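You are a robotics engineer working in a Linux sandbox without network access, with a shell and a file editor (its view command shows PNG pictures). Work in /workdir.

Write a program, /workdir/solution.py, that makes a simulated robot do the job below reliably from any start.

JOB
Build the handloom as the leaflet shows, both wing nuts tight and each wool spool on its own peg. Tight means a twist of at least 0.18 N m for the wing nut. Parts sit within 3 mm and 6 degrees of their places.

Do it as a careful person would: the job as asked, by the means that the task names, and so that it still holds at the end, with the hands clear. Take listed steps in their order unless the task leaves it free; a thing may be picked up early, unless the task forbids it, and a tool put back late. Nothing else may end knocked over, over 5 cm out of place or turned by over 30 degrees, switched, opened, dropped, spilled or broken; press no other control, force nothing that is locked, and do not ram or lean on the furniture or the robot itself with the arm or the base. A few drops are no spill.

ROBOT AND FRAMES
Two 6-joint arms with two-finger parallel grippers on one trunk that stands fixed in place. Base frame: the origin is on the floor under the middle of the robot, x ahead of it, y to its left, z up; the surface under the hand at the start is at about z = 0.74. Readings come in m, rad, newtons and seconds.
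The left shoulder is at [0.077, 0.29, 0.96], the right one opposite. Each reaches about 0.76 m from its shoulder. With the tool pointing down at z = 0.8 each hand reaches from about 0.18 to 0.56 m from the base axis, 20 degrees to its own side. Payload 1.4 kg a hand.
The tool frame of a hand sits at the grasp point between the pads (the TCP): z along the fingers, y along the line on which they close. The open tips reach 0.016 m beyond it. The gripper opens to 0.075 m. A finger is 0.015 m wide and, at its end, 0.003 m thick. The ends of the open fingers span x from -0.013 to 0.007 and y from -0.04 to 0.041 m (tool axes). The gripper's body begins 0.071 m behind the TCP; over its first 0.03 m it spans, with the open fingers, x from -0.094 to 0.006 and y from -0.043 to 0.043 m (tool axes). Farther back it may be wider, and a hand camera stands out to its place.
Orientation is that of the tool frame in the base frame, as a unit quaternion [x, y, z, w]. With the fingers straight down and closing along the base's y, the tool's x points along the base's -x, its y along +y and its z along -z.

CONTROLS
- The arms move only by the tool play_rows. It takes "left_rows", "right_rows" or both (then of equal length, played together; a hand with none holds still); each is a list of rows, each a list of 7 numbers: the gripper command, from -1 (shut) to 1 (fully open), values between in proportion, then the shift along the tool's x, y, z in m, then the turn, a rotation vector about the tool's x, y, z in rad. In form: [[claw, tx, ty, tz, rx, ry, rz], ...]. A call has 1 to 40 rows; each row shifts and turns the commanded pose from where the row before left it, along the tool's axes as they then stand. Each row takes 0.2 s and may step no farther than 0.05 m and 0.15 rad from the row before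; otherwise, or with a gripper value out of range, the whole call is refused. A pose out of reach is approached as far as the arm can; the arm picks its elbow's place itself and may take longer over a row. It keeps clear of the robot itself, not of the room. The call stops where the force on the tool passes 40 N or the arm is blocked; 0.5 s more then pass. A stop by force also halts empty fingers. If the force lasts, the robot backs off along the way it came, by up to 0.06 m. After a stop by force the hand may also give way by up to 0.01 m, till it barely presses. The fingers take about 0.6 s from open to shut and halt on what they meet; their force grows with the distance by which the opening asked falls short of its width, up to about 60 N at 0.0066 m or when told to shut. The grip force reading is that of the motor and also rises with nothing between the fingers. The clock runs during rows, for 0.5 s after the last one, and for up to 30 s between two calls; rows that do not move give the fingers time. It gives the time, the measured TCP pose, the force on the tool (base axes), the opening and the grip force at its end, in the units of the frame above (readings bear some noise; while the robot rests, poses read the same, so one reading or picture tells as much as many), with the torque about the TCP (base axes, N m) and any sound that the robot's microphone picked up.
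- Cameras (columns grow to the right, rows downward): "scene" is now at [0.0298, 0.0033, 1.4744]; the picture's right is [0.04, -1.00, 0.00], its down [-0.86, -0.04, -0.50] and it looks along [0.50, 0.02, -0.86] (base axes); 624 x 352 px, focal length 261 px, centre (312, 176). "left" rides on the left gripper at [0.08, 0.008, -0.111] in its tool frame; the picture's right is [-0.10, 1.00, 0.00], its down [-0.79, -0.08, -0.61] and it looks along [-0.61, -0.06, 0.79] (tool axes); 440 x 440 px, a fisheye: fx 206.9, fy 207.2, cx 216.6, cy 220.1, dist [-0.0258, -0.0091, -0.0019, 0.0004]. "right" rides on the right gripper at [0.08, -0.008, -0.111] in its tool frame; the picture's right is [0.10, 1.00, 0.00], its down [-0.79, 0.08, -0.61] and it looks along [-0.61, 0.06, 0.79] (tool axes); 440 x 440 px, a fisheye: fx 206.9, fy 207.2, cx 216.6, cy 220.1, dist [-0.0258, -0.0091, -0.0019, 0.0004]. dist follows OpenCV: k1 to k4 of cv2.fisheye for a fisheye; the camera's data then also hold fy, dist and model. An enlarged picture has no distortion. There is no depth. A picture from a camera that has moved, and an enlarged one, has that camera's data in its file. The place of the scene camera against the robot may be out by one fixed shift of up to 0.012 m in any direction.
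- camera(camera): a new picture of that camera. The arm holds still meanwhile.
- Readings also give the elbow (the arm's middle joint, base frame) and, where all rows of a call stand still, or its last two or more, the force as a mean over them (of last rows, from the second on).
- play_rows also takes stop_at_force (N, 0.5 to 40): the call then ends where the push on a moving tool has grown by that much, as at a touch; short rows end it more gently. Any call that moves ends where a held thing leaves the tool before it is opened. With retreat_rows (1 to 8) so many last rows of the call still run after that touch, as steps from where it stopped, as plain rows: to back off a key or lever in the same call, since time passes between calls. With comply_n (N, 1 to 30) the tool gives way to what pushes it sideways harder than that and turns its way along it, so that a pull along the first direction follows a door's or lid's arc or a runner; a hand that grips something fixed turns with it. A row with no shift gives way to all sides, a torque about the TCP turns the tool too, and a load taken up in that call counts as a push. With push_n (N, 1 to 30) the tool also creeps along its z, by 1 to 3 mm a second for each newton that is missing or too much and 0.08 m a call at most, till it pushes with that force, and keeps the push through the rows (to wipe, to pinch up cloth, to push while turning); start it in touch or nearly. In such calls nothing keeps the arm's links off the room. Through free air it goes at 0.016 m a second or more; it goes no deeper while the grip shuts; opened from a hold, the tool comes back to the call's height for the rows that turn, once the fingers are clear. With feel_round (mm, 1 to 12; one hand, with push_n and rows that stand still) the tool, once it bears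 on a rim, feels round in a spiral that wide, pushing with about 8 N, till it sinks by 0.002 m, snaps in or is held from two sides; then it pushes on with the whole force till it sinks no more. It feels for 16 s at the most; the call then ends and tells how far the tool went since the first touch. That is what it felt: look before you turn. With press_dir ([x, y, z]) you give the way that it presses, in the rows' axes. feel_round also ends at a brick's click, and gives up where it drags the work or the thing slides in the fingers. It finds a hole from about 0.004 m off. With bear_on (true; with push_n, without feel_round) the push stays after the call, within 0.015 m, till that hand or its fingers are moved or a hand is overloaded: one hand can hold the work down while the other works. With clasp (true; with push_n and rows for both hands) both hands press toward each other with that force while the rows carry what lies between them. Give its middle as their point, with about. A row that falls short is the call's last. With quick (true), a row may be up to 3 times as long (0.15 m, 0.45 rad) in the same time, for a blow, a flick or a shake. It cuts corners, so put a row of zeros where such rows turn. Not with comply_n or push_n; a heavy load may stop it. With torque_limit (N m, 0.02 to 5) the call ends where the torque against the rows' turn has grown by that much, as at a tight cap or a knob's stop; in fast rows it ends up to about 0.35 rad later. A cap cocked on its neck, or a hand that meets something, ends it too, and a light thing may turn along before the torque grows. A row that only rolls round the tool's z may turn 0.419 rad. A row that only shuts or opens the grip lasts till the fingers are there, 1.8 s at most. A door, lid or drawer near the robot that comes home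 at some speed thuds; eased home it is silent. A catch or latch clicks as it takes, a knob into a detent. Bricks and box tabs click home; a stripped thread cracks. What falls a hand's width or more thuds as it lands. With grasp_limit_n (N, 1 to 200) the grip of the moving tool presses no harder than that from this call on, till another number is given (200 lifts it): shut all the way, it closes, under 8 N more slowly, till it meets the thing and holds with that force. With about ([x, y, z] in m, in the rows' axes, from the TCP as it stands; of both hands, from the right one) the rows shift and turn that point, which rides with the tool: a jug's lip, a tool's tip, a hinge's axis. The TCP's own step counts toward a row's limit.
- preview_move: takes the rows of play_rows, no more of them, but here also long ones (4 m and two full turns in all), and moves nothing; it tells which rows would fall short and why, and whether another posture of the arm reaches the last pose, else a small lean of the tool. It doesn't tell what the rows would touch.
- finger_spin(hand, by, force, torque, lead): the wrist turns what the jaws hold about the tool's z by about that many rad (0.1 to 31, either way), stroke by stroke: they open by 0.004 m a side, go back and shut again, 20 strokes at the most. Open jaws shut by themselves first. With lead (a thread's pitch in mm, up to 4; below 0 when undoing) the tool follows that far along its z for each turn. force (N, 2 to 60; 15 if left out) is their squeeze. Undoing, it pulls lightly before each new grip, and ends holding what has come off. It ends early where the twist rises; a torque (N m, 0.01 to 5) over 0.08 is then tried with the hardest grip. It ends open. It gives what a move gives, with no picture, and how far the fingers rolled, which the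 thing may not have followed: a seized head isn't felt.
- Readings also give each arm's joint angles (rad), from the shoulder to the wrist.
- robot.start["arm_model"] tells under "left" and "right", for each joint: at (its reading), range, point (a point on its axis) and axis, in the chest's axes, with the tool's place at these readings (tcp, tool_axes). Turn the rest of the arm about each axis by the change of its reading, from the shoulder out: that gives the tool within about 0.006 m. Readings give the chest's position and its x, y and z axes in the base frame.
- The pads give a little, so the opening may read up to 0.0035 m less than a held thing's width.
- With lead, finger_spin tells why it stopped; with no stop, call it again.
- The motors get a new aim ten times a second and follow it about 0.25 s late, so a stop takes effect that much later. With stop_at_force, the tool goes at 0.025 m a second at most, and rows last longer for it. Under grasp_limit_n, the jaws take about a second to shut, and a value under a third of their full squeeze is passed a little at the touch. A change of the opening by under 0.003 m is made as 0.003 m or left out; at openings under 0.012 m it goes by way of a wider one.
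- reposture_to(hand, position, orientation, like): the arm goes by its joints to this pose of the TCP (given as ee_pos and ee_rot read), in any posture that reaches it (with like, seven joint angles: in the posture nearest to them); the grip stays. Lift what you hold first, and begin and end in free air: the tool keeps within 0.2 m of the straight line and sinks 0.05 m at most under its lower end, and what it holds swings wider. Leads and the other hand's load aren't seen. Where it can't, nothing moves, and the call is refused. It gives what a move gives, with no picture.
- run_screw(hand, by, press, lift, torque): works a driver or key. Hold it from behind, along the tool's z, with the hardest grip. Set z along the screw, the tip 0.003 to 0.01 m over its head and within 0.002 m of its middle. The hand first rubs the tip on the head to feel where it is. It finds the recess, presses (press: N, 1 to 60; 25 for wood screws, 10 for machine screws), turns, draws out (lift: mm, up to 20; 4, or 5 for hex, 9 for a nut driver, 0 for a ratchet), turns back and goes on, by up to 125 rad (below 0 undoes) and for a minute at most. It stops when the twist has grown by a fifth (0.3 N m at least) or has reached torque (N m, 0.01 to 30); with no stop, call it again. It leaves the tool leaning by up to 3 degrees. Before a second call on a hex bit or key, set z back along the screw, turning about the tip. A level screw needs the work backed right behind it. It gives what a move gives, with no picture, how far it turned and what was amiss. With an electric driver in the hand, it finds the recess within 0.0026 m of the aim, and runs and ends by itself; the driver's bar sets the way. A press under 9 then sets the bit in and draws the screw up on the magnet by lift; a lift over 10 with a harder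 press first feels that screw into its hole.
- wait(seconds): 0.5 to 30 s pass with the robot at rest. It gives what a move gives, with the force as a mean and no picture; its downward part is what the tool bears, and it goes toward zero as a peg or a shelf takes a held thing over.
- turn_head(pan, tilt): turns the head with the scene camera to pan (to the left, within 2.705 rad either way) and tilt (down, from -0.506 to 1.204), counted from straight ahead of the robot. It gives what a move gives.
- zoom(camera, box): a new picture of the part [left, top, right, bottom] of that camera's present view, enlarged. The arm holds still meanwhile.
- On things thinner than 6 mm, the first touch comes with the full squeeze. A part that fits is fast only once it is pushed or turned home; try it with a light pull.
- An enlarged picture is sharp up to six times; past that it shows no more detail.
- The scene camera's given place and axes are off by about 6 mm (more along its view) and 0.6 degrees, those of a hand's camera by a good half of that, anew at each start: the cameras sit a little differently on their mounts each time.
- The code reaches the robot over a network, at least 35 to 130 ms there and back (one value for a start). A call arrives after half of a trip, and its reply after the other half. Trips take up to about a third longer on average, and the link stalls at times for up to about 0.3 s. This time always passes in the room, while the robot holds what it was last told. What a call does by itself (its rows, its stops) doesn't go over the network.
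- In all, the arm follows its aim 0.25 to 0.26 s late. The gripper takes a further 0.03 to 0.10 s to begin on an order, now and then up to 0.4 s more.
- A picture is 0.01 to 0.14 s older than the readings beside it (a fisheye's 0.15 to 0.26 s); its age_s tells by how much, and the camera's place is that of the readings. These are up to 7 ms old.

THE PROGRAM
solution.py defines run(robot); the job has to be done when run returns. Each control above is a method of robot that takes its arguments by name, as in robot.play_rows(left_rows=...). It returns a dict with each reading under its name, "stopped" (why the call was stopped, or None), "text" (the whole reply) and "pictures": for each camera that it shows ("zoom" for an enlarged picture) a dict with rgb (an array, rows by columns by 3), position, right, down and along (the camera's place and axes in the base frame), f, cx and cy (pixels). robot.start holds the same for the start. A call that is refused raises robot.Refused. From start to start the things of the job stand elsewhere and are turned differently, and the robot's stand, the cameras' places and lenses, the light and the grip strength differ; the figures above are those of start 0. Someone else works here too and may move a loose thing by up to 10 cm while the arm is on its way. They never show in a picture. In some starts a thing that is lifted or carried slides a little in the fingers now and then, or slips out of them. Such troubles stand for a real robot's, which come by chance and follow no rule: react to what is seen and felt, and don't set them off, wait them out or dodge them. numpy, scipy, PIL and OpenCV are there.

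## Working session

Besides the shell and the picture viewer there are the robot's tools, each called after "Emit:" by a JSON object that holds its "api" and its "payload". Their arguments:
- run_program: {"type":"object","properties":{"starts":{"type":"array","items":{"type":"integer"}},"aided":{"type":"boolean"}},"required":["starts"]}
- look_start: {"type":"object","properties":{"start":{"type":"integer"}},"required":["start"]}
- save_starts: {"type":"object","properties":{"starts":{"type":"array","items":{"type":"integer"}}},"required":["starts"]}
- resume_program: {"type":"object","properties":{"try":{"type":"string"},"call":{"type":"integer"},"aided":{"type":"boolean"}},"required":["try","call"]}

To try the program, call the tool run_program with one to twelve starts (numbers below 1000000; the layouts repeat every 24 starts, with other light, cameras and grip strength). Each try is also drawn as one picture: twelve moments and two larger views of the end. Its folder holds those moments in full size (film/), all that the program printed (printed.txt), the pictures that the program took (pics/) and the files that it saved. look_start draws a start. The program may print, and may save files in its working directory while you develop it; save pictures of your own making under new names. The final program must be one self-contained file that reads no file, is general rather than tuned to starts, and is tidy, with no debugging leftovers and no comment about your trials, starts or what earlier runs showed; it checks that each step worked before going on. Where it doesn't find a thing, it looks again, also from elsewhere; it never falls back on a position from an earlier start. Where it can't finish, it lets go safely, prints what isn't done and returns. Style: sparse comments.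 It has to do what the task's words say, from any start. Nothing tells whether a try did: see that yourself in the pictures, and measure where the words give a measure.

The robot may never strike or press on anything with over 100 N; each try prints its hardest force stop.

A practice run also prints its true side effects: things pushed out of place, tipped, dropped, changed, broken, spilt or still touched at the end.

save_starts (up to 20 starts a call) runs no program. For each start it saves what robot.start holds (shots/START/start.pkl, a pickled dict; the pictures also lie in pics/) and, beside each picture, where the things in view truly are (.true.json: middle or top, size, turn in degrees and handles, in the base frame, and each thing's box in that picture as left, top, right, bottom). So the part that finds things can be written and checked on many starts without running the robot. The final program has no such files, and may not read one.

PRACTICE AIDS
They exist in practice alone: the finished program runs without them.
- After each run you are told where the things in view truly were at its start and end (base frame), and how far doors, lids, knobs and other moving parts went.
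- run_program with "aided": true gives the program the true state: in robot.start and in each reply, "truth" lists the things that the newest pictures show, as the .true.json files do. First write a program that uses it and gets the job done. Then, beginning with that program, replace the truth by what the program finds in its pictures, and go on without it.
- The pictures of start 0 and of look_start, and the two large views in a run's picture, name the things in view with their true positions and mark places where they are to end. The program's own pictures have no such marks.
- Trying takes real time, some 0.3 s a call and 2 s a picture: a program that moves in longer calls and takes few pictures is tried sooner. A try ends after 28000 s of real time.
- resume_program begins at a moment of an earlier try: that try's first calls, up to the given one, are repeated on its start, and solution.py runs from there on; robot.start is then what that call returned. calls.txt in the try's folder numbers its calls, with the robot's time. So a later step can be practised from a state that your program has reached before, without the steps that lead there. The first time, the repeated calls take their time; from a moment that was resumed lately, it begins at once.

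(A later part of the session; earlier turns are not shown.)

```bash
cd /workdir; cut -c1-700 runs/034_start1/log.txt | head -60
```

```text
2 TEXT left hand out of reach, approached as far as the arm can: row 2 (row 2: joint 4 at its end (1 is at the shoulder); short by 0.011 m and 0.017 rad)
2 -0.105 0.83 0 40 left hand would fall short: row 15, 16, 17, 18, 19, 20, 21, 22, 23, 24, 25, 26, 27, 28, 29, 30, 31, 32, 33, 34, 35, 36, 37, 38, 39, 40 (row 15: the arm would meet the robot's body; short by 0.005 m and 0.0 rad; no clear posture reaches the last pose from here; it does with the tool turned by [-0.14, 0.192, -0.122] rad about the base axes)
2 [(2, 42, 6), (4, 44, 6), (6, 39, 5), (8, 29, 5), (10, 19, 5), (12, 9, 5), (14, -1, 5), (16, -11, 5), (18, -21, 5), (20, -31, 5), (22, -38, 5), (24, -40, 5), (26, -42, 5), (28, -43, 5), (30, -43, 5), (32, -43, 5), (34, -43, 5), (36, -43, 5), (38, -43, 5), (40, -43, 5)]
2 0.1 0.83 0 40 left hand would fall short: row 15, 16, 17, 18, 19, 20, 21, 22, 23, 24, 25, 26, 27, 28, 29, 30, 31, 32, 33, 34, 35, 36, 37, 38, 39, 40 (row 15: the arm would meet the robot's body; short by 0.004 m and 0.0 rad; no clear posture reaches the last pose from here; it does with the tool turned by [-0.14, 0.192, -0.122] rad about the base axes)
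2 [(2, 59, 5), (4, 49, 5), (6, 39, 5), (8, 29, 5), (10, 19, 5), (12, 9, 5), (14, -1, 5), (16, -11, 5), (18, -21, 5), (20, -31, 5), (22, -38, 5), (24, -40, 5), (26, -42, 5), (28, -43, 5), (30, -43, 5), (32, -43, 5), (34, -43, 5), (36, -43, 5), (38, -43, 5), (40, -43, 5)]
2 0.1 0.83 0 0 every row is in reach
2 [(2, 45, 6), (4, 48, 6), (6, 45, 6), (8, 45, 6), (10, 48, 6), (12, 50, 6), (14, 49, 6), (16, 50, 5), (18, 44, 5), (20, 40, 5), (22, 40, 5), (24, 40, 5), (26, 40, 5), (28, 40, 5), (30, 40, 5), (32, 40, 5), (34, 40, 5), (36, 39, 3), (38, 29, 3), (40, 19, 3)]
2 0.1 0.79 0 20 left hand would fall short: row 23, 24, 25, 26, 27, 28, 29, 30, 31, 32, 33, 34, 35, 36, 37, 38, 39, 40 (row 23: the arm would meet the robot's body; short by 0.007 m and 0.0 rad; no clear posture reaches the last pose from here; it does with the tool turned by [-0.175, 0.192, -0.07] rad about the base axes)
2 [(2, 50, 6), (4, 50, 6), (6, 52, 6), (8, 48, 5), (10, 38, 5), (12, 28, 5), (14, 18, 5), (16, 8, 5), (18, -2, 5), (20, -12, 5), (22, -22, 5), (24, -27, 5), (26, -32, 5), (28, -35, 5), (30, -37, 5), (32, -37, 5), (34, -37, 5), (36, -37, 5), (38, -37, 5), (40, -37, 5)]
2 0.1 0.87 0 40 every row is in reach
2 [(2, 59, 5), (4, 49, 5), (6, 39, 5), (8, 29, 5), (10, 19, 5), (12, 9, 5), (14, 2, 5), (16, 0, 5), (18, -2, 5), (20, -3, 5), (22, -3, 5), (24, -3, 5), (26, -3, 5), (28, -3, 5), (30, -3, 5), (32, -3, 5), (34, -3, 5), (36, -3, 5), (38, -3, 5), (40, -3, 5)]
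2 0.1 0.9 0 40 every row is in reach
2 [(2, 59, 5), (4, 49, 5), (6, 39, 5), (8, 32, 5), (10, 30, 5), (12, 28, 5), (14, 27, 5), (16, 27, 5), (18, 27, 5), (20, 27, 5), (22, 27, 5), (24, 27, 5), (26, 27, 5), (28, 27, 5), (30, 27, 5), (32, 27, 5), (34, 27, 5), (36, 23, 2), (38, 20, 0), (40, 15, 1)]
2 0.1 0.83 -60 20 left hand would fall short: row 36, 37, 38, 39, 40 (row 36: the arm would meet the robot's body; short by 0.005 m and 0.0 rad; no clear posture reaches the last pose from here)
2 [(2, 56, 6), (4, 59, 6), (6, 61, 6), (8, 63, 6), (10, 66, 6), (12, 68, 6), (14, 69, 6), (16, 71, 6), (18, 63, 3), (20, 53, 3), (22, 43, 3), (24, 33, 3), (26, 23, 3), (28, 13, 3), (30, 3, 3), (32, -5, 3), (34, -14, 3), (36, -19, 3), (38, -24, 3), (40, -32, 3)]
2 0.0 0.8 -90 0 left hand would fall short: row 33, 34, 35, 36, 37, 38, 39, 40 (row 33: the arm would meet the robot's body; short by 0.003 m and 0.0 rad; no clear posture reaches the last pose from here)
2 [(2, 45, 6), (4, 45, 6), (6, 48, 6), (8, 46, 6), (10, 44, 6), (12, 43, 6), (14, 45, 6), (16, 47, 6), (18, 46, 6), (20, 43, 6), (22, 42, 6), (24, 41, 3), (26, 31, 3), (28, 21, 3), (30, 11, 3), (32, 1, 3), (34, -9, 3), (36, -19, 3), (38, -29, 3), (40, -39, 3)]
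2 0.2 0.8 0 -20 every row is in reach
2 [(2, 45, 6), (4, 47, 6), (6, 47, 6), (8, 44, 6), (10, 45, 6), (12, 48, 6), (14, 47, 6), (16, 43, 6), (18, 46, 6), (20, 49, 6), (22, 47, 6), (24, 45, 6), (26, 46, 5), (28, 39, 5), (30, 34, 5), (32, 34, 5), (34, 34, 5), (36, 34, 5), (38, 29, 1), (40, 19, 1)]
3 0.345 0.9 [ 2.6 -0.2 -4.2  0.3  1.2 -0.8] 31 [2.6, -3.4, 0.8] time_s: 4.9 | left_ee_pos: [0.3476, 0.0998, 0.8958] | left_ee_rot: [0.007, 0.943, 0.0, 0.332] | left_force: [2.6, -3.4, 0.8] | left_mean force: [3.96, -4.04, 0.18] | left_moment: [-0.01, 0.03, -0.04] | left_finge
4 0.345 0.86 [ 3.9 -2.4  4.3 -0.4  0.4 -0.9] 28 [1.2, -0.1, 2.7] time_s: 6.1 | left_ee_pos: [0.3489, 0.0976, 0.8643] | left_ee_rot: [0.006, 0.941, -0.006, 0.339] | left_force: [1.2, -0.1, 2.7] | left_mean force: [0.52, -0.14, 3.12] | left_moment: [0.05, 0.06, -0.06] | left_fin
5 0.345 0.83 [ 2.  -1.4  3.1 -0.2  0.6 -0.8] 26 [-0.2, -0.2, 2.0] time_s: 7.2 | left_ee_pos: [0.347, 0.0986, 0.8331] | left_ee_rot: [0.006, 0.941, -0.004, 0.337] | left_force: [-0.2, -0.2, 2.0] | left_mean force: [0.41, -0.01, 2.76] | left_moment: [0.01, 0.09, -0.04] | left_fin
6 0.345 0.81 [ 2.  -1.7  2.4 -0.2  0.6 -0.8] 26 [1.2, -0.5, 1.6] time_s: 8.4 | left_ee_pos: [0.347, 0.0983, 0.8124] | left_ee_rot: [0.006, 0.941, -0.004, 0.337] | left_force: [1.2, -0.5, 1.6] | left_mean force: [0.53, -0.36, 2.82] | left_moment: [0.0, 0.06, -0.05] | left_finge
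8 0.335 0.9 [ 1.1 -1.7  1.6 -0.3  0.7 -0.9] 32 [1.6, -0.7, 2.2] time_s: 10.7 | left_ee_pos: [0.3361, 0.0983, 0.9016] | left_ee_rot: [0.007, 0.942, -0.005, 0.336] | left_force: [1.6, -0.7, 2.2] | left_mean force: [1.52, -0.15, 2.45] | left_moment: [0.04, 0.07, -0.1] | left_fin
9 0.335 0.86 [ 1.  -2.8  3.7 -0.2  0.7 -0.9] 15 [0.5, 0.1, 1.3] time_s: 11.9 | left_ee_pos: [0.336, 0.0972, 0.8637] | left_ee_rot: [0.007, 0.942, -0.004, 0.336] | left_force: [0.5, 0.1, 1.3] | left_mean force: [1.7, -0.38, 2.39] | left_moment: [0.04, 0.05, -0.04] | left_finge
10 0.335 0.83 [ 0.8 -3.2  3.4 -0.3  0.7 -0.9] 15 [0.1, 0.5, 1.9] time_s: 13.0 | left_ee_pos: [0.3358, 0.0968, 0.8334] | left_ee_rot: [0.007, 0.942, -0.005, 0.336] | left_force: [0.1, 0.5, 1.9] | left_mean force: [0.59, 0.61, 2.67] | left_moment: [0.04, 0.07, -0.06] | left_fing
11 0.335 0.81 [ 0.7 -3.2  2.7 -0.3  0.6 -1. ] 15 [0.0, 0.6, 2.9] time_s: 14.2 | left_ee_pos: [0.3357, 0.0968, 0.8127] | left_ee_rot: [0.007, 0.941, -0.005, 0.337] | left_force: [0.0, 0.6, 2.9] | left_mean force: [0.5, -0.45, 3.04] | left_moment: [0.03, 0.06, -0.07] | left_fing
13 0.325 0.9 [ 2.7 -1.   0.6 -0.4  0.6 -0.9] 29 [1.0, -0.4, 3.0] time_s: 16.5 | left_ee_pos: [0.3277, 0.099, 0.9006] | left_ee_rot: [0.006, 0.941, -0.006, 0.337] | left_force: [1.0, -0.4, 3.0] | left_mean force: [1.73, -0.05, 2.63] | left_moment: [0.09, 0.07, -0.08] | left_fin
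14 0.325 0.86 [ 1.2 -1.3 -0.3 -0.4  0.6 -0.9] 5 [1.4, 0.7, 2.7] time_s: 17.7 | left_ee_pos: [0.3262, 0.0987, 0.8597] | left_ee_rot: [0.006, 0.941, -0.006, 0.337] | left_force: [1.4, 0.7, 2.7] | left_mean force: [1.11, 0.17, 2.85] | left_moment: [0.02, 0.08, -0.06] | left_fing
15 0.325 0.83 [ 1.7 -2.4 -0.7 -0.4  0.6 -0.9] 6 [0.0, 0.0, 2.6] time_s: 18.9 | left_ee_pos: [0.3267, 0.0976, 0.8293] | left_ee_rot: [0.006, 0.941, -0.006, 0.337] | left_force: [0.0, 0.0, 2.6] | left_mean force: [0.85, -0.39, 3.04] | left_moment: [0.04, 0.05, -0.05] | left_fin
16 0.325 0.81 [ 0.8 -1.9  1.  -0.2  0.7 -0.8] 5 [0.5, 0.0, 1.4] time_s: 20.0 | left_ee_pos: [0.3258, 0.0981, 0.811] | left_ee_rot: [0.006, 0.942, -0.004, 0.336] | left_force: [0.5, 0.0, 1.4] | left_mean force: [0.77, -0.44, 2.6] | left_moment: [0.04, 0.08, -0.06] | left_finge
18 0.315 0.9 [ 2.  -2.4  1.1 -0.2  0.6 -0.8] 30 [1.4, 0.6, 3.2] time_s: 22.4 | left_ee_pos: [0.317, 0.0976, 0.9011] | left_ee_rot: [0.006, 0.941, -0.004, 0.337] | left_force: [1.4, 0.6, 3.2] | left_mean force: [1.26, 0.17, 2.98] | left_moment: [0.06, 0.1, -0.09] | left_finger
19 0.315 0.86 [ 1.9 -3.   2.3 -0.2  0.7 -0.8] -4 [0.4, 0.1, 2.6] time_s: 23.5 | left_ee_pos: [0.3169, 0.097, 0.8623] | left_ee_rot: [0.006, 0.942, -0.004, 0.336] | left_force: [0.4, 0.1, 2.6] | left_mean force: [0.64, 0.64, 2.26] | left_moment: [0.05, 0.05, -0.07] | left_finge
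20 0.315 0.83 [ 1.8 -2.9  5.2 -0.2  0.7 -0.8] -4 [2.0, -0.2, 2.2] time_s: 24.7 | left_ee_pos: [0.3168, 0.0971, 0.8352] | left_ee_rot: [0.006, 0.942, -0.004, 0.336] | left_force: [2.0, -0.2, 2.2] | left_mean force: [0.46, -0.11, 2.52] | left_moment: [0.04, 0.06, -0.02] | left_fi
21 TEXT left hand out of reach, approached as far as the arm can: row 1 (row 1: the arm would meet the robot's body; short by 0.02 m and 0.0 rad)
21 0.315 0.81 [ 1.8 -2.8 25.2 -0.2  0.7 -0.8] -4 [-0.6, -1.0, 1.9] time_s: 25.4 | left_ee_pos: [0.3168, 0.0972, 0.8352] | left_ee_rot: [0.006, 0.942, -0.004, 0.336] | left_force: [-0.6, -1.0, 1.9] | left_moment: [0.03, 0.05, -0.02] | left_finger_gap: 0.0751 | left_grasp_force: 0
```

```bash
cd /workdir; ./L 032 14 1120 1150 260; echo; ./L 032 14 1165 1215 260 | grep -v move; echo; ./L 032 20 1150 1200 260 | grep -v move
```

```text
1120 move r 2 miss [0.3 1. 0.4 -0.2 0 0.5] F [-1.89, -4.83, 0.33] gap 39.4
1121 move r 2 miss [0.5 0.9 0.4 -0.1 0 0.2] F [-1.83, -5.74, -0.04] gap 39.4
1122 move r 2 miss [-0.2 0.8 0.5 0 0 0.5] F [-1.67, -7.26, -0.02] gap 39.4
1123 move r 1 miss [0.4 0.6 0.3 0.1 0 0.9] F [-1.12, -5.74, -0.18] gap 39.4
1124 move r 2 miss [0.4 1.1 0.4 0.1 0.1 0.6] F [-1.24, -8.73, -0.28] gap 39.4
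1125 move r 1 miss [-1. 0.9 0.7 -0.3 0.3 0.6] F [-1.3, -7.96, 0.07] gap 39.4
1125 stroke right n 21 turn -104 to go 0.4 gap 39.4 39.4 idle 0.04 [0.09, 0.06, 0.09, 0.11, 0.07, 0.09, 0.04, 0.05, 0.11, 0.08, 0.19, 0.16]
1128 move r 4 miss [0.5 0.8 -2.2 0 -0.1 0] F [-0.48, -1.7, -3.49] gap 56.4
1130 move r 32 miss [-0.5 -1.3 -1.6 0.5 0.5 0] F [1.82, -5.11, 1.53] gap 56.4
1132 move l 33 miss [0.8 -0.3 -0.1 -0.1 0.1 -0.1] F [4.23, -3.77, 2.25] gap 56.4
1134 look l agree 0.85 tool [1.2 1.1 -0.8 0.1 0 0.2] base [-0.54 0.34] nut 180/0.84 d[-1.4 -0.1 -0.3 0 0 0.8]est-true [4.4 0.1 -0.9] tilt 0.0/0 ['rod 0.48']
1134 round [-30.94 25.25 34.82] 0
1135 move l 10 miss [-1.5 1.6 -1.8 0.2 0.3 0.1] F [-5.15, 4.5, -1.36] gap 56.4
1137 look l agree 0.86 tool [-0.9 -1.5 0.7 -0.1 0 -0.2] base [-0.05 0.37] nut 168/0.90 d[-0.1 0.4 0.1 0 0 -0.3]est-true [4.3 0.6 -0.8] tilt 0.0/0
1137 steer [2.3 0.24 1.21]
1138 move l 9 miss [-0.3 0.2 -0.7 0 0.2 0.2] F [-4.64, 3.62, -0.87] gap 56.4
1140 look l agree 0.86 tool [-0.1 0.2 0.2 0 0 0] base [0.07 0.09] nut 171/0.91 d[0.1 0.1 0 0 0 -0.5]est-true [4.4 0.6 -0.8] tilt 0.0/0
1140 steer [0.39 -0.38 0.47]
1140 heading -35 lean 4 across 90
1142 move l 2 miss [1.7 -0.8 0.8 -0.8 0.5 2.] F [3.34, -6.14, 0.62] gap 39.4
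1143 move l 1 miss [0.9 -0.3 0.6 -0.7 0.4 1.3] F [2.38, -4.63, 0.08] gap 39.1
1144 move l 1 miss [0.4 0 -0.1 -0.3 0.2 0.9] F [-5.45, 3.3, -0.06] gap 38.4
1145 move l 2 miss [0.3 -0.3 0 0.1 -0.5 -0.7] F [-3.92, 2.87, 0.34] gap 35.8
1146 STOPPED play_rows stopped in row 4 (left hand): the held thing left the tool; the commanded pose is now the measured one
1146 move l 2 miss [0.3 2.6 -0.2 0.4 0.1 0.5] F [1.0, -1.0, 0.1] gap 14.9
1146 SETBACK right wing nut the left arm fell short: stopped in row 4 (left hand): the held thing left the tool; the commanded pose is now the measured one
1149 move l 5 miss [1.4 -0.1 -3.8 0.2 0.4 0.1] F [-0.32, -0.38, -4.24] gap 26.9
1150 move l 35 miss [3. 1.3 -0.6 0 -0.3 -0.2] F [1.39, 1.75, -0.85] gap 26.9

1165 look l agree 0.86 tool [-1.1 -1.2 0.6 0 0 -0.2] base [-0.02 0.16] nut 210/0.89 d[0.3 0.4 -0.1 0 0 -0.5]est-true [4.2 0.8 -0.8] tilt 0.0/0
1165 steer [2.22 -0.88 1.05]
1168 look l agree 0.86 tool [-0.1 0.2 0 0 0 0.1] base [0.06 0.11] nut 193/0.89 d[0.3 0.4 0.1 0 0 0.2]est-true [4.5 1.1 -0.8] tilt 0.0/0
1168 steer [0.78 0.28 0.15]
1168 heading -35 lean 4 across 58
1171 look l agree 0.87 tool [2. 2.2 0.7 -0.1 -0.1 0.4] base [-0.35 -0.11] nut 195/0.88 d[-0.6 -0.2 0.1 0 0 171.1]est-true [3.8 0.7 -0.7] tilt 0.0/0
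1171 round [1.82 1.87 0.11] -0
1174 look l agree 0.84 tool [-1.5 -2.1 0.2 -0.1 0.1 -0.3] base [0.19 0.06] nut 196/0.87 d[0.1 0 0.1 0 0 10.4]est-true [3.8 0.7 -0.6] tilt 0.0/0
1174 steer [0.66 2.44 -1.82]
1177 look l agree 0.82 tool [0.1 0.1 0.2 0 0 0] base [0.06 0.06] nut 196/0.86 d[-0.1 -0.1 0 0 0 -0.9]est-true [3.7 0.7 -0.6] tilt 0.0/0
1177 steer [-0.88 0.97 -1.78]
1177 heading -3 lean 4 across 89
1187 STOPPED play_rows stopped in row 4 (left hand): the held thing left the tool; the commanded pose is now the measured one
1187 SETBACK right wing nut the left arm fell short: stopped in row 4 (left hand): the held thing left the tool; the commanded pose is now the measured one
1203 look r agree 0.82 tool [0 0.3 0.1 -0.1 -0.1 -0.1] base [-0.08 -0.68] nut 194/0.94 d[0 -0.6 -0.5 0 0.1 2.5]est-true [3.8 0.2 -1.] tilt 0.1/0
1203 round [-5.65 -17.2 42.81] 0
1206 look r agree 0.86 tool [0.2 0.1 0.2 0 -0.1 0.1] base [-0.11 -0.25] nut 205/0.97 d[-0.5 -0.4 0.9 0 0 0.6]est-true [3.7 -0.3 -0.2] tilt 0.0/0
1206 steer [5.02 1.02 9.3]
1209 look r agree 0.85 tool [0 0 -0.2 -0.1 0 0.1] base [-0.08 0] nut 198/0.95 d[-0.3 -0.1 -0.1 0 0 -0.4]est-true [3.8 -0.3 -0.3] tilt 0.0/0
1209 steer [4.67 2.51 10.86]
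1212 look r agree 0.85 tool [-0.2 0 0.2 0.1 0 0] base [-0.1 -0.14] nut 205/0.97 d[-0.4 -0.1 0.1 0 0 0.4]est-true [3.7 -0.4 -0.2] tilt 0.0/0
1212 steer [4.82 2.05 4.65]
1215 look r agree 0.85 tool [-0.3 0.1 -0.2 0 0 0.1] base [-0.12 -0.09] nut 197/0.95 d[-0.5 -0.2 0.1 0 0 -0.6]est-true [3.7 -0.6 -0.1] tilt 0.0/0
1215 steer [2.72 0.68 5.41]

1157 look l agree 0.86 tool [1.5 1.5 -1.1 0.1 0 0.3] base [-1.06 0.84] nut 204/0.86 d[-3. 0.1 0 0 0 -175.7]est-true [16.7 -2.6 -0.9] tilt 0.0/0 ['rod 0.28']
1157 round [-26.9 30.25 33.63] 0
1160 look l agree 0.84 tool [0 0.2 0.7 0 -0.1 0] base [0.03 0.11] nut 206/0.89 d[-0.1 0.1 0.2 0 0 0.8]est-true [16.6 -2.6 -0.8] tilt 0.0/0 ['rod 0.26']
1160 steer [2.54 -1.75 1.4]
1163 look l agree 0.86 tool [-0.2 0 0.2 0 0 0] base [0.02 0.11] nut 208/0.91 d[-0.1 0.1 0 0 0 0.7]est-true [16.5 -2.5 -0.7] tilt 0.0/0 ['rod 0.31']
1163 steer [1.1 0.29 0.47]
1166 look l agree 0.85 tool [0.1 0.4 0.2 0 0 0] base [-0.03 0.04] nut 206/0.82 d[-0.2 0 0.1 0 0 -1.1]est-true [16.4 -2.5 -0.6] tilt 0.0/0 ['rod 0.38']
1166 steer [-1.23 0.02 -0.58]
1166 heading 316 lean 4 across 85
1171 STOPPED play_rows stopped in row 4 (left hand): the held thing left the tool; the commanded pose is now the measured one
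1171 SETBACK right wing nut the left arm fell short: stopped in row 4 (left hand): the held thing left the tool; the commanded pose is now the measured one
1188 look r agree 0.87 tool [0.4 0.1 -0.7 0 0.1 -0.1] base [-0.48 0.01] nut 175/0.93 d[0.2 0.1 -0.3 0 0 28.5]est-true [16.7 -1.4 -0.9] tilt 0.0/0
1188 round [-37.28 -31.39 28.96] 0
1191 look r agree 0.88 tool [-0.6 -0.4 0.2 0.1 0 0.1] base [-0.21 0.25] nut 131/0.92 d[0 0.1 0 0 0 0.2]est-true [16.6 -1.1 -0.9] tilt 0.0/0
1191 steer [9.13 -4.86 3.3]
1194 look r agree 0.89 tool [0.3 0.4 0 0 0 -0.1] base [-0.02 -0.11] nut 129/0.93 d[0.4 -0.2 0 0 0 0]est-true [16.7 -1.2 -0.9] tilt 0.0/0
1194 steer [5.39 -2.81 0.67]
1197 look r agree 0.90 tool [-0.3 0 -0.1 0 0.1 0.1] base [-0.15 0.13] nut 130/0.94 d[-0.1 -0.1 0 0 0 0]est-true [16.5 -1.1 -0.9] tilt 0.0/0
1197 steer [1.42 -1.38 0.57]
1200 look r agree 0.91 tool [0 -0.2 0.1 0 0 0] base [0.06 -0.09] nut 176/0.91 d[0.3 -0.2 -0.1 0 0 0.2]est-true [16.6 -1.2 -1.] tilt 0.0/0
1200 steer [0.97 -0.33 0.01]
1200 heading 51 lean 5 across 29
```

```bash
cd /workdir; ls runs/032_start14 | head -30 | tr '\n' ' '; sed -n '1141,1147p' runs/032_start14/calls.txt | cut -c1-600; for s in 0 2 3 5 6 9 13 14 18 20 23; do echo "== $s"; grep " stroke " runs/032_start$s/log.txt | awk '$10<0.75' | cut -c1-200 | sed 's/ stroke//; s/, / /g; s/ 0\./ ./g'; done
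```

```text
calls.txt ck101.pkl ck1158.pkl ck1199.pkl ck1232.pkl ck1238.pkl ck124.pkl ck1256.pkl ck1276.pkl ck1293.pkl ck1311.pkl ck1326.pkl ck1347.pkl ck1365.pkl ck142.pkl ck1445.pkl ck1499.pkl ck1541.pkl ck1553.pkl ck1570.pkl ck1581.pkl ck1593.pkl ck203.pkl ck225.pkl ck260.pkl ck283.pkl ck306.pkl ck322.pkl ck347.pkl ck36.pkl 1141 1905.8 s play_rows
1142 1907.4 s play_rows
1143 1908.8 s play_rows
1144 1910.2 s play_rows
1145 1911.7 s play_rows
1146 1913.3 s play_rows
1147 1914.1 s play_rows
== 0
706 left n 18 turn -91 to go .7 gap 15.8 15.8 idle .05 [0.05 .04 .05 .01 .04 .01 -0.02 -0.01 -0.02]
721 left n 17 turn -85 to go .6 gap 39.3 39.3 idle .05 [0.07 .07 .03 .04 .0 .01 .0 .01 -0.02]
737 left n 18 turn -90 to go .2 gap 15.8 14.5 idle .05 [0.02 .09 .05 .04 .03 .11 .18 .1 -0.1 .17]
747 left n 23 turn -8 to go .1 gap 39.3 39.3 idle .05 [0.38]
1015 right n 18 turn -90 to go .5 gap 39.3 39.3 idle .07 [0.01 .04 .02 .04 .01 .01 .04 -0.02 -0.04]
1031 right n 18 turn -89 to go .1 gap 15.8 14.7 idle .07 [0.02 .02 .08 .02 -0.04 .1 -0.04 .12 .18 .2]
1041 right n 23 turn -8 to go -0.2 gap 39.4 39.4 idle .07 [0.48]
== 2
666 right n 19 turn -95 to go .6 gap 39.2 39.2 idle .10 [-0.02 .06 .03 .04 -0.02 .01 -0.01 -0.01 .02 -0.03]
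716 right n 18 turn -33 to go -0.2 gap 39.2 39.2 idle .11 [0.08 .12 .26 .29 .34]
1064 right n 26 turn -130 to go .4 gap 39.2 39.2 idle .06 [0.0 .05 .02 .06 .05 .05 .08 .05 .06 .06 .02 .02 -0.04]
1105 left n 10 turn -50 to go .5 gap 39.2 39.2 idle .08 [0.1 .04 .1 .03 .04 -0.03]
1134 right n 26 turn -100 to go .3 gap 39.2 39.2 idle .06 [0.02 .06 .06 .06 .02 .06 .09 .16 .16 .18 .18 .34]
== 3
748 left n 20 turn -13 to go .7 gap 39.2 39.2 idle .05 [0.3 .43]
1082 left n 11 turn -55 to go .6 gap 39.2 39.2 idle .09 [0.0 .04 .02 .01 -0.01 .03]
1134 left n 12 turn -60 to go .2 gap 39.2 39.2 idle .09 [0.02 .0 .04 .01 .03 .01]
1159 right n 24 turn -64 to go .3 gap 39.2 39.2 idle .06 [0.02 .08 .07 .15 .15 .18 .24 .29 .33]
1197 right n 12 turn -8 to go .1 gap 39.2 39.2 idle .06 [0.35]
== 5
969 right n 23 turn -115 to go .7 gap 39.5 39.5 idle .04 [0.03 .06 .08 .03 .12 .1 .06 .02 .08 .04 .02 -0.0]
992 left n 14 turn -70 to go .2 gap 39.3 39.3 idle .08 [0.05 .02 -0.05 .03 -0.05 -0.02 -0.03]
1023 right n 21 turn -105 to go .3 gap 39.5 39.3 idle .04 [0.01 .04 .08 .06 .08 .1 .04 .03 .08 .1 .16]
1040 left n 16 turn -8 to go -0.1 gap 39.5 39.5 idle .08 [0.44]
== 6
678 right n 18 turn -90 to go .7 gap 39.3 39.3 idle .07 [0.04 .03 .03 .0 .03 -0.01 -0.02 .02 .0]
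693 right n 18 turn -90 to go .2 gap 15.6 15.6 idle .07 [0.05 .04 .04 .01 -0.01 -0.02 .01 .01 -0.02]
709 right n 19 turn -95 to go .2 gap 39.3 39.3 idle .07 [0.0 .01 .04 .04 .02 .02 .03 .02 -0.02 -0.03]
723 right n 16 turn -80 to go .0 gap 15.6 15.0 idle .07 [0.06 .01 .01 -0.04 -0.01 -0.05 .06 -0.08]
734 right n 22 turn -14 to go -0.2 gap 39.3 39.3 idle .07 [0.22 .35]
1027 right n 21 turn -104 to go .6 gap 39.3 39.3 idle .05 [0.03 .06 .0 .08 .04 .05 .02 .01 .02 .0 -0.02]
1043 right n 19 turn -94 to go .3 gap 15.6 15.6 idle .05 [0.08 .02 .04 .08 .03 .01 .02 .01 -0.05 -0.05]
1058 right n 18 turn -89 to go -0.0 gap 39.3 39.3 idle .05 [0.06 .1 .03 .05 .09 .04 .04 .0 -0.09]
1075 right n 19 turn -94 to go .2 gap 15.6 14.7 idle .05 [0.06 .11 .05 .07 .07 .08 .11 .06 -0.07 .12 .07]
1088 right n 21 turn -9 to go -0.0 gap 39.3 39.3 idle .05 [0.34]
== 9
1187 right n 19 turn -95 to go .5 gap 38.9 38.9 idle .06 [0.05 .0 .02 .04 .0 .06 .02 .0 .0 .02]
1202 right n 18 turn -90 to go .3 gap 15.2 14.7 idle .06 [0.02 .06 .06 .04 -0.01 .02 .03 .02 -0.01]
1219 right n 21 turn -106 to go .1 gap 39.2 39.2 idle .06 [0.03 .01 .05 .01 .02 .05 .0 .01 -0.01 .0 -0.05]
1234 right n 18 turn -90 to go -0.4 gap 15.6 15.6 idle .06 [0.08 .01 .02 .04 .03 .02 .01 .02 .01]
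1245 right n 19 turn -34 to go -0.3 gap 39.4 39.4 idle .06 [0.07 .13 .17 .25 .33]
1258 right n 12 turn -8 to go -0.6 gap 39.4 39.4 idle .06 [0.38]
1654 left n 9 turn -45 to go .6 gap 39.2 39.2 idle .08 [0.03 .03 .02 .01 -0.01]
1685 right n 27 turn -135 to go .5 gap 39.4 39.4 idle .05 [0.02 .04 .03 .01 .05 .02 .02 .05 .0 .01 .01 -0.01 -0.03 -0.02]
1710 left n 10 turn -49 to go -0.1 gap 39.4 39.4 idle .08 [0.03 .04 .03 .01 -0.0]
1733 right n 29 turn -38 to go .1 gap 39.4 39.4 idle .05 [0.07 .17 .21 .27 .32 .35]
== 13
886 right n 18 turn -90 to go .6 gap 15.7 15.7 idle .07 [0.06 .04 .08 .02 .02 .01 .0 .04 .0]
901 right n 18 turn -90 to go .5 gap 39.4 39.4 idle .07 [0.05 .05 .05 .05 .03 .01 -0.01 .01 .03]
916 right n 17 turn -85 to go .2 gap 15.7 14.9 idle .07 [0.07 .04 .09 .05 .02 .01 .1 -0.02 -0.11]
927 right n 22 turn -13 to go -0.1 gap 39.4 39.4 idle .07 [0.28 .39]
1281 right n 26 turn -130 to go .7 gap 39.4 39.4 idle .02 [0.01 .07 .05 .14 .1 .12 .08 .05 .08 .05 .06 .03 .03 -0.01]
1304 left n 11 turn -55 to go .3 gap 39.4 39.4 idle .10 [0.0 .0 .02 .02 -0.01 -0.01]
1346 right n 26 turn -129 to go .4 gap 39.4 39.4 idle .02 [0.02 .1 .08 .05 .09 .1 .05 .11 .08 .1 .24 .2 .22 .21 .16 .24]
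1381 left n 12 turn -8 to go -0.7 gap 39.4 39.4 idle .10 [0.37]
== 14
685 right n 15 turn -75 to go .4 gap 39.4 39.4 idle .12 [0.03 .04 .0 -0.03 .01 -0.02 -0.01 .0]
713 left n 21 turn -104 to go .4 gap 39.4 39.4 idle .07 [-0.01 .05 .05 .02 .01 .02 -0.01 .02 .02 .12 .18]
731 right n 16 turn -8 to go .2 gap 39.4 39.4 idle .12 [0.35]
1043 left n 15 turn -75 to go .5 gap 39.4 39.4 idle .11 [0.03 .07 .02 -0.01 -0.07 -0.05 -0.04 -0.06]
1094 left n 16 turn -80 to go .3 gap 39.6 39.6 idle .11 [0.06 -0.01 .02 .02 -0.05 -0.06 -0.03 -0.06]
1125 right n 21 turn -104 to go .4 gap 39.4 39.4 idle .04 [0.09 .06 .09 .11 .07 .09 .04 .05 .11 .08 .19 .16]
1227 right n 24 turn -52 to go .7 gap 15.8 14.9 idle .20 [-0.01 .12 .11 -0.08 .15 .15 .12 .39]
== 18
646 right n 18 turn -90 to go .7 gap 39.4 39.4 idle .05 [0.05 .05 .05 .05 .01 .01 .03 .0 -0.01]
661 right n 18 turn -90 to go .4 gap 15.8 15.8 idle .05 [0.04 .08 .03 .05 .0 .03 .0 .05 .0]
676 right n 18 turn -90 to go .2 gap 39.4 39.4 idle .05 [0.03 .06 .03 .05 .04 .07 .03 -0.02 .0]
691 right n 18 turn -90 to go -0.2 gap 15.8 15.8 idle .05 [0.09 -0.01 .06 .06 .06 .04 .03 .09 .07]
698 right n 18 turn -8 to go .1 gap 39.3 39.3 idle .05 [0.33]
705 right n 17 turn -8 to go .0 gap 39.1 39.1 idle .05 [0.52]
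977 right n 18 turn -90 to go .5 gap 39.4 39.4 idle .05 [0.07 .03 .01 .04 .06 -0.01 .01 .01 -0.03]
992 right n 18 turn -90 to go .4 gap 15.8 15.8 idle .05 [0.09 .07 .04 .06 .0 .03 .02 .0 -0.01]
1007 right n 17 turn -85 to go .2 gap 39.4 39.4 idle .05 [0.05 .01 .07 .01 .05 .02 -0.02 .0 -0.02]
1024 right n 18 turn -89 to go -0.1 gap 15.8 14.9 idle .05 [0.04 .07 .04 .11 .11 .09 .12 .08 -0.01 .23 .28]
1034 right n 24 turn -7 to go -0.3 gap 39.4 39.4 idle .05 [0.47]
== 20
721 right n 16 turn -80 to go -0.1 gap 39.4 39.4 idle .12 [0.04 .04 -0.01 .02 .01 .01 -0.03 -0.02]
748 left n 20 turn -100 to go .6 gap 39.4 39.4 idle .06 [0.05 .08 .07 .06 .03 .02 -0.01 .02 .03 .03]
767 right n 16 turn -19 to go -0.1 gap 39.4 39.4 idle .13 [0.17 .2 .33]
774 right n 12 turn -8 to go -0.4 gap 39.4 39.4 idle .13 [0.42]
1092 right n 21 turn -105 to go .7 gap 39.4 39.4 idle .06 [0.06 .14 .08 .09 .06 .1 .06 .06 -0.0 -0.0 -0.04]
1118 left n 14 turn -70 to go .5 gap 39.4 39.4 idle .12 [-0.01 .02 .0 -0.02 -0.01 -0.06 -0.04]
1148 right n 23 turn -114 to go .3 gap 39.4 39.4 idle .06 [0.06 .06 .08 .08 .02 .08 .09 .06 .03 .18 .28 .16 .2]
1217 right n 24 turn -54 to go -0.0 gap 15.7 15.0 idle .17 [0.07 .06 -0.1 .2 .26 .29 .37]
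== 23
786 right n 19 turn -95 to go .6 gap 39.4 39.4 idle .06 [0.06 .04 .06 .01 .05 .05 .0 .01 -0.06 .0]
800 right n 16 turn -80 to go .3 gap 15.6 15.6 idle .06 [0.02 .06 .05 .04 -0.03 .01 -0.02 .01]
816 right n 20 turn -101 to go .1 gap 39.4 39.4 idle .06 [0.03 .03 .04 .04 .03 .07 .06 .02 -0.04 -0.05]
830 right n 16 turn -80 to go .1 gap 15.6 15.6 idle .06 [0.03 .06 .04 .05 .01 -0.02 .03 .01]
839 right n 20 turn -19 to go -0.2 gap 39.4 39.4 idle .06 [0.16 .22 .33]
846 right n 16 turn -8 to go -0.1 gap 39.6 39.6 idle .06 [0.44]
1158 left n 2 turn -9 to go .6 gap 39.4 39.4 idle .10 [0.04]
1183 right n 16 turn -80 to go -0.3 gap 15.6 15.6 idle .05 [0.08 .06 .06 .01 .01 .0 -0.02 .0]
1198 right n 18 turn -90 to go .2 gap 39.6 39.4 idle .05 [0.06 .04 .07 .06 .03 .07 .02 .01 -0.05]
1216 left n 2 turn -9 to go .2 gap 39.4 39.4 idle .09 [-0.01]
1244 right n 15 turn -75 to go .2 gap 15.6 15.6 idle .05 [0.08 .09 .07 .0 .01 -0.03 -0.03 -0.01]
1263 right n 20 turn -99 to go .1 gap 39.4 39.4 idle .05 [0.08 .05 .05 .07 .1 .05 .11 .15 .15 .21 .23 .22 .24]
1296 right n 15 turn -17 to go -0.2 gap 15.6 14.9 idle .06 [-0.04 .51]
```

```bash
cd /workdir; for s in 0 1 2 3 5 6 9 13 14 18 20 23; do echo "== $s $(grep -m1 'plan lower beam' runs/032_start$s/log.txt | sed -E 's/ +/ /g' | cut -c1-170)"; awk '/plan lower beam/{f=1} /plan right bracket/{exit} f' runs/032_start$s/log.txt | grep -E "held|gate|down|SETB|inspect" | sed -E 's/^([0-9]+) look.*held [0-9]+\/([0-9.]+).*tilt ([0-9.]+)\/([0-9.]+).*/\3|\4/; s/^[0-9]+ gate ([0-9]+)\.[0-9]+ ([0-9]+\.[0-9])[0-9]* (-?[0-9]+).*/G\1:\2,\3/; s/^[0-9]+ down ([0-9]+\.[0-9])[0-9]* (-?[0-9]+).*/D\1,\2/; s/^[0-9]+ inspect.*/I/; s/^[0-9]+ SETBACK.*/SB/; s/^[0-9]+ set down.*/SD/' | head -60 | tr '\n' ' ' | cut -c1-620; echo; done
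```

```text
== 0 148 plan lower beam right 0.8 lower beam [525.09 5.69 753.67] [ 0. -118. 14.] [ 0. 766.04 -642.79] skew 0 0
1.8|2 4.6|1 1.4|2 0.8|2 0.5|3 0.5|3 G163:0.8,154 0.2|3 0.2|3 0.5|3 0.4|3 G134:1.4,126 0.1|3 0.2|3 0.2|3 0.6|3 0.4|3 G70:0.9,63 0.2|3 D1.2,0 I 

== 1 121 plan lower beam right 4.0 lower beam [623.27 -85.8 753.71] [ 0. -118. 14.] [ 139.12 743.14 -654.51] skew 12 0
9.9|9 SD 2.5|3 0.4|1 D1.7,0 4.5|2 1.5|1 1.1|1 1.0|1 0.7|2 0.3|2 0.3|2 G163:0.7,155 0.1|2 0.2|2 G134:1.0,128 0.1|2 0.2|2 G70:0.9,63 5.7|5 D8.2,72 6.5|6 D8.3,74 8.7|6 D14.3,82 I SB I SB SB I SB 6.2|6 1.4|6 1.4|6 0.9|6 0.5|6 0.7|6 G163:1.7,161 0.4|6 0.1|6 G163:1.3,154 1.0|6 1.4|7 0.9|7 1.1|0 0.6|0 G134:1.7,135 0.5|0 0.3|1 G134:2.1,133 0.7|0 0.9|0 1.0|0 0.5|0 0.3|1 G134:1.8,134 0.2|0 0.5|0 G134:0.7,134 

== 2 115 plan lower beam left 1.0 lower beam [582.82 -18.42 753.73] [ 0. -118. 14.] [ 0. 766.04 -642.79] skew 0 0
2.3|2 1.4|1 1.7|1 1.0|1 0.6|0 0.6|0 G163:1.4,154 0.3|0 0.0|0 0.5|0 G134:1.8,127 0.4|0 0.2|1 0.3|1 G70:1.3,59 0.3|1 D1.8,0 I 

== 3 136 plan lower beam right 5.1 lower beam [664.86 46.19 753.56] [ 0. -118. 14.] [ 190.25 788.01 -585.53] skew 18 0
18.2|22 8.0|13 3.8|20 1.2|23 0.5|23 0.6|23 G163:1.7,156 0.1|24 0.3|24 G134:0.6,130 2.5|23 4.8|21 6.0|20 6.5|18 SB 2.8|9 2.2|10 1.4|10 0.9|11 0.6|11 0.3|11 G163:0.5,156 0.4|11 0.1|11 G134:0.1,128 0.4|11 0.6|12 0.1|12 0.2|11 0.6|11 G70:1.3,66 0.8|1 D2.3,12 1.4|1 D0.6,5 1.5|1 D1.0,5 I 

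== 5 121 plan lower beam right 0.8 lower beam [579.63 8.37 753.64] [ 0. -118. 14.] [ 0. 766.04 -642.79] skew 0 0
2.0|2 1.7|2 1.3|1 0.8|1 0.7|1 0.7|1 G163:1.0,153 0.2|0 0.3|1 0.6|1 G134:0.5,126 0.0|0 0.1|0 0.1|0 G70:0.9,63 0.6|1 D1.2,2 0.8|1 D0.9,3 I 

== 6 130 plan lower beam left 2.3 lower beam [ 582.7 -137.66 753.9 ] [ 0. -118. 14.] [ 0. 788.01 -615.66] skew 0 0
1.8|2 2.6|2 2.1|2 1.2|1 0.9|1 0.7|0 0.4|0 G163:4.0,159 0.2|0 0.3|0 0.2|0 0.3|0 0.5|0 G134:2.0,126 0.4|0 0.6|1 0.3|0 0.2|0 G70:1.2,63 0.2|0 D1.4,1 I 

== 9 130 plan lower beam left 1.0 lower beam [590.07 -37.74 753.8 ] [ 0. -118. 14.] [ 0. 788.01 -615.66] skew 0 0
2.0|2 1.8|2 1.6|2 1.0|1 0.6|1 0.3|1 0.4|1 G163:0.9,157 0.6|1 1.3|1 G134:3.9,137 0.6|1 0.1|1 0.1|1 G134:0.8,128 0.2|1 1.0|1 G70:3.6,72 1.2|1 0.8|1 0.3|1 0.3|1 1.2|1 G70:3.6,72 0.1|1 0.1|1 0.9|1 G70:2.9,72 0.4|1 0.6|1 0.4|1 0.1|1 1.2|1 G70:3.6,72 0.7|1 0.2|1 1.0|1 G70:2.7,72 0.4|1 0.7|1 G70:4.5,71 SB 1.5|11 1.2|8 1.5|8 0.9|7 0.4|6 2.4|5 G163:5.3,172 1.0|6 0.4|6 0.5|6 0.1|6 2.2|5 G163:6.1,171 0.4|6 1.5|5 G163:5.7,171 0.0|6 1.8|5 

== 13 133 plan lower beam right 1.9 lower beam [563.89 -36.77 753.68] [ 0. -118. 14.] [ 0. 766.04 -642.79] skew 0 1
2.0|2 1.3|1 1.2|1 1.1|1 1.0|1 0.3|0 0.4|0 G163:0.9,155 0.4|0 0.2|0 G134:0.8,126 0.2|0 0.8|1 G70:1.9,70 0.5|0 0.4|0 0.3|0 G70:1.5,64 0.1|0 D1.6,1 I 

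== 14 124 plan lower beam right 0.8 lower beam [582.31 61.59 753.74] [ 0. -118. 14.] [ 0. 766.04 -642.79] skew 0 0
5.8|2 2.5|2 1.6|3 1.1|3 0.6|4 0.3|4 0.1|4 G163:0.3,157 0.2|4 0.0|4 G134:0.2,129 0.5|4 0.2|4 0.5|4 0.1|4 0.5|4 G70:0.8,64 0.7|2 D0.7,0 I 

== 18 103 plan lower beam right 2.8 lower beam [ 527.36 -132.15 753.68] [ 0. -118. 14.] [ 0. 743.14 -669.13] skew 0 1
1.5|1 0.8|1 1.1|1 0.9|1 0.5|1 0.3|0 0.4|0 G163:1.6,155 0.1|0 0.4|1 G134:1.2,124 0.1|0 0.2|0 0.4|0 0.2|0 0.5|0 G70:0.7,62 0.3|0 D0.8,1 I 

== 20 130 plan lower beam right 2.6 lower beam [595.54 7.21 753.65] [ 0. -118. 14.] [ 0. 788.01 -615.66] skew 0 0
2.5|2 1.8|1 1.4|1 0.8|0 0.5|0 0.5|0 G163:1.6,154 0.5|0 0.4|1 0.3|1 G134:1.9,126 0.8|1 0.5|1 0.6|1 G70:2.2,68 0.3|1 0.3|1 0.2|0 0.2|1 0.8|1 G70:2.2,68 0.4|1 0.3|0 0.4|0 G70:1.5,63 0.1|0 D1.2,0 I 

== 23 130 plan lower beam left 1.9 lower beam [ 588.76 -137.35 753.67] [ 0. -118. 14.] [ -64.35 788.01 -612.29] skew 6 0
6.2|4 2.2|4 1.8|4 1.0|5 0.7|5 0.4|5 0.2|5 G163:2.2,156 0.1|5 0.2|6 0.4|6 G134:0.8,129 0.3|5 0.2|5 0.3|5 0.1|5 0.6|5 G70:1.0,63 5.8|3 D5.9,68 2.2|1 D2.2,11 3.1|0 D1.9,13 I 
```

```bash
cd /workdir; ./L 032 13 300 390 250 | grep -v move | sed -E 's/look ([lr]) agree [0-9.]+ tool \[[^]]*\] base \[[^]]*\]/\1/' | head -70
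```

```text
300 l bracket 363/0.90 d[-0.7 0.3 0 0 0 0.1]est-true [-13.6 -2.4 0.4] tilt 0.1/0
300 steer [-0.58 -1.13 0.65]
301 gap 0.0062 6.7
304 l held 419/0.89 d[-1.3 0.1 1.6 0.1 -0.8 0.3] est-true [-12.8 -1.2 0.3] tilt 0.2/1
304 deliver inf 0
304 set down [450.09 228.46 746.01] 1.6
307 l held 391/0.96 d[0.1 0.1 0.1 -0.2 0 -0.1] est-true [-14.9 3.7 -0.1] tilt 0.5/1
310 l held 295/0.95 d[-1.1 -0.4 1.3 0 0.1 -0.8] est-true [-13.2 3.6 -0.7] tilt 0.9/1
310 down 3.4341315537434416 0.19059398915455272
315 l bracket 329/0.91 d[-1.3 0.1 0 0 0 0.4]est-true [-14.6 3.5 0.4] tilt 0.0/0
315 plan left bracket left 1.4 bracket [452.12 227.84 746.01] [-46.5 0 15.36] [642.79 0 -766.04] skew 0 0
319 l bracket 316/0.95 d[0.4 -1.9 0 0 0 -0.7]est-true [-14. 1.7 0.4] tilt 0.0/0
322 l bracket 285/0.97 d[-0.2 -1. 0 0 0 -0.2]est-true [-14.2 0.8 0.4] tilt 0.0/0
322 steer [1.15 -0.52 1.07]
325 l bracket 276/0.95 d[-0.3 0 0 0 0 0.1]est-true [-14.5 0.8 0.4] tilt 0.0/0
325 steer [1.08 0.09 0.48]
326 gap 0.015 16.0
329 l held 158/0.93 d[-0.9 -1. 0.7 0.8 -0.2 1.] est-true [-14.1 1. -0.5] tilt 0.1/0
329 deliver 0.0 0
332 l held 156/0.87 d[0.8 0.1 1.1 -0.3 1.5 0.1] est-true [-15.1 3.5 -1.3] tilt 1.6/0 ['post 0.36', 'lower beam 0.42', 'bracket 0.35', 'base 0.38']
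335 l held 159/0.86 d[0.1 0.7 -0.1 -0.5 0.1 -0.5] est-true [-14.8 3.9 -1.4] tilt 0.0/1 ['post 0.33', 'lower beam 0.40', 'bracket 0.42', 'base 0.42']
335 steer [-0.85 0.57 -1.73]
338 l held 157/0.95 d[-0.9 -0.8 -0.9 0.7 -1.3 0.5] est-true [-13.9 5.1 -0.3] tilt 1.3/1 ['post 0.46', 'lower beam 0.40', 'bracket 0.40', 'base 0.40']
338 gate 93.5 0.4158314477503951 85.82440773886668
341 l held 147/0.90 d[-1.3 1.2 1.4 -0.9 -0.5 -1.3] est-true [-12.6 5.5 -0.7] tilt 0.6/0 ['post 0.44', 'lower beam 0.44', 'base 0.44']
341 steer [-2.83 -3.5 -1.17]
344 l held 140/0.93 d[-0.2 -1. 0.2 0.6 0.1 0.8] est-true [-12.3 5.1 -1.5] tilt 0.4/1 ['post 0.49', 'lower beam 0.48', 'bracket 0.45', 'base 0.46']
344 steer [-1. 0.48 -0.16]
347 l held 140/0.96 d[0.1 0 -0.1 0 -0.1 0] est-true [-13.2 5.4 -1.1] tilt 0.2/0 ['post 0.36', 'lower beam 0.44', 'base 0.45']
347 steer [-0.02 -0.27 0.56]
350 l held 138/0.83 d[0 0 0 0 -0.2 -0.1] est-true [-12.9 4.4 -1.7] tilt 1.8/1 ['post 0.43', 'lower beam 0.37', 'base 0.46']
350 gate 64.0 4.53211406476063 64.51048294379692
353 l held 137/0.80 d[-0.1 0 0 -0.1 -0.2 0.1] est-true [-13.1 4.3 -1.1] tilt 0.3/1 ['post 0.29', 'lower beam 0.42', 'base 0.49']
353 steer [0.58 0.35 0.48]
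356 l held 136/0.79 d[0.9 0.1 0.6 0 1.4 0] est-true [-13.1 5.1 -2.4] tilt 1.0/1 ['post 0.36', 'lower beam 0.33', 'bracket 0.46', 'base 0.45']
356 gate 64.0 5.215110951026296 63.39682809182789
359 l held 138/0.87 d[0.1 0 -0.1 0 0.2 0] est-true [-13.7 4.6 -1.4] tilt 0.1/1 ['post 0.49', 'lower beam 0.45', 'base 0.49']
359 steer [-0.15 -0.06 0.84]
362 l held 138/0.92 d[-1.4 0.1 -0.6 0 -1.4 -0.2] est-true [-14. 4.5 -0.6] tilt 2.5/2 ['post 0.42', 'lower beam 0.44', 'base 0.46']
362 gate 64.0 6.082129227294814 65.02195420664447
365 l held 139/0.95 d[0.1 -0.1 0 0.1 -0.2 0] est-true [-13.2 4.8 -1.1] tilt 0.4/0 ['lower beam 0.43', 'base 0.45']
365 steer [-0.45 0.43 0.42]
368 l held 137/0.95 d[-0.1 0.1 -0.1 0 -0.1 -0.1] est-true [-14.5 5. -1.4] tilt 1.7/1 ['post 0.45', 'lower beam 0.42', 'base 0.45']
368 gate 64.0 3.7549872916096385 64.71579230925084
371 l held 138/0.89 d[0.1 -0.1 0 0 0 0.1] est-true [-13.5 5.1 -1.1] tilt 0.0/1 ['lower beam 0.48']
371 steer [0.74 0.01 0.41]
374 l held 139/0.94 d[-0.3 0.1 0.1 -0.1 0.1 -0.1] est-true [-13.4 5.1 -1.8] tilt 1.1/1 ['lower beam 0.40']
374 gate 64.0 3.3974768252217227 64.25929842033318
377 l held 136/0.90 d[0.1 -0.1 0 0 0.2 0.1] est-true [-13.1 4.2 -1.1] tilt 0.4/1 ['post 0.46', 'lower beam 0.42', 'base 0.47']
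377 steer [0.54 0.78 0.53]
380 l held 138/0.94 d[0 0 0 0.1 -0.1 -0.1] est-true [-13.8 4.5 -1.6] tilt 0.3/0 ['lower beam 0.40']
380 steer [-1.07 -0.41 -0.09]
383 l held 139/0.92 d[-0.1 0 0.1 -0.1 -0.1 -0.1] est-true [-13.5 4.8 -1.5] tilt 0.4/1 ['lower beam 0.42']
383 steer [-0.4 -0.82 -0.06]
386 l held 137/0.97 d[0.2 0 -0.2 0.1 -0.1 0] est-true [-14. 5.1 -1.2] tilt 0.1/1 ['post 0.46', 'lower beam 0.39', 'base 0.50']
386 steer [1.16 -0.1 -0.43]
389 l held 135/0.93 d[0 0 0 0 0 0] est-true [-13.8 4.6 -1.6] tilt 1.4/1 ['lower beam 0.37', 'base 0.49']
389 gate 64.0 3.5345116845672555 64.48664565032757
389 SETBACK left bracket the bracket does not go on
```

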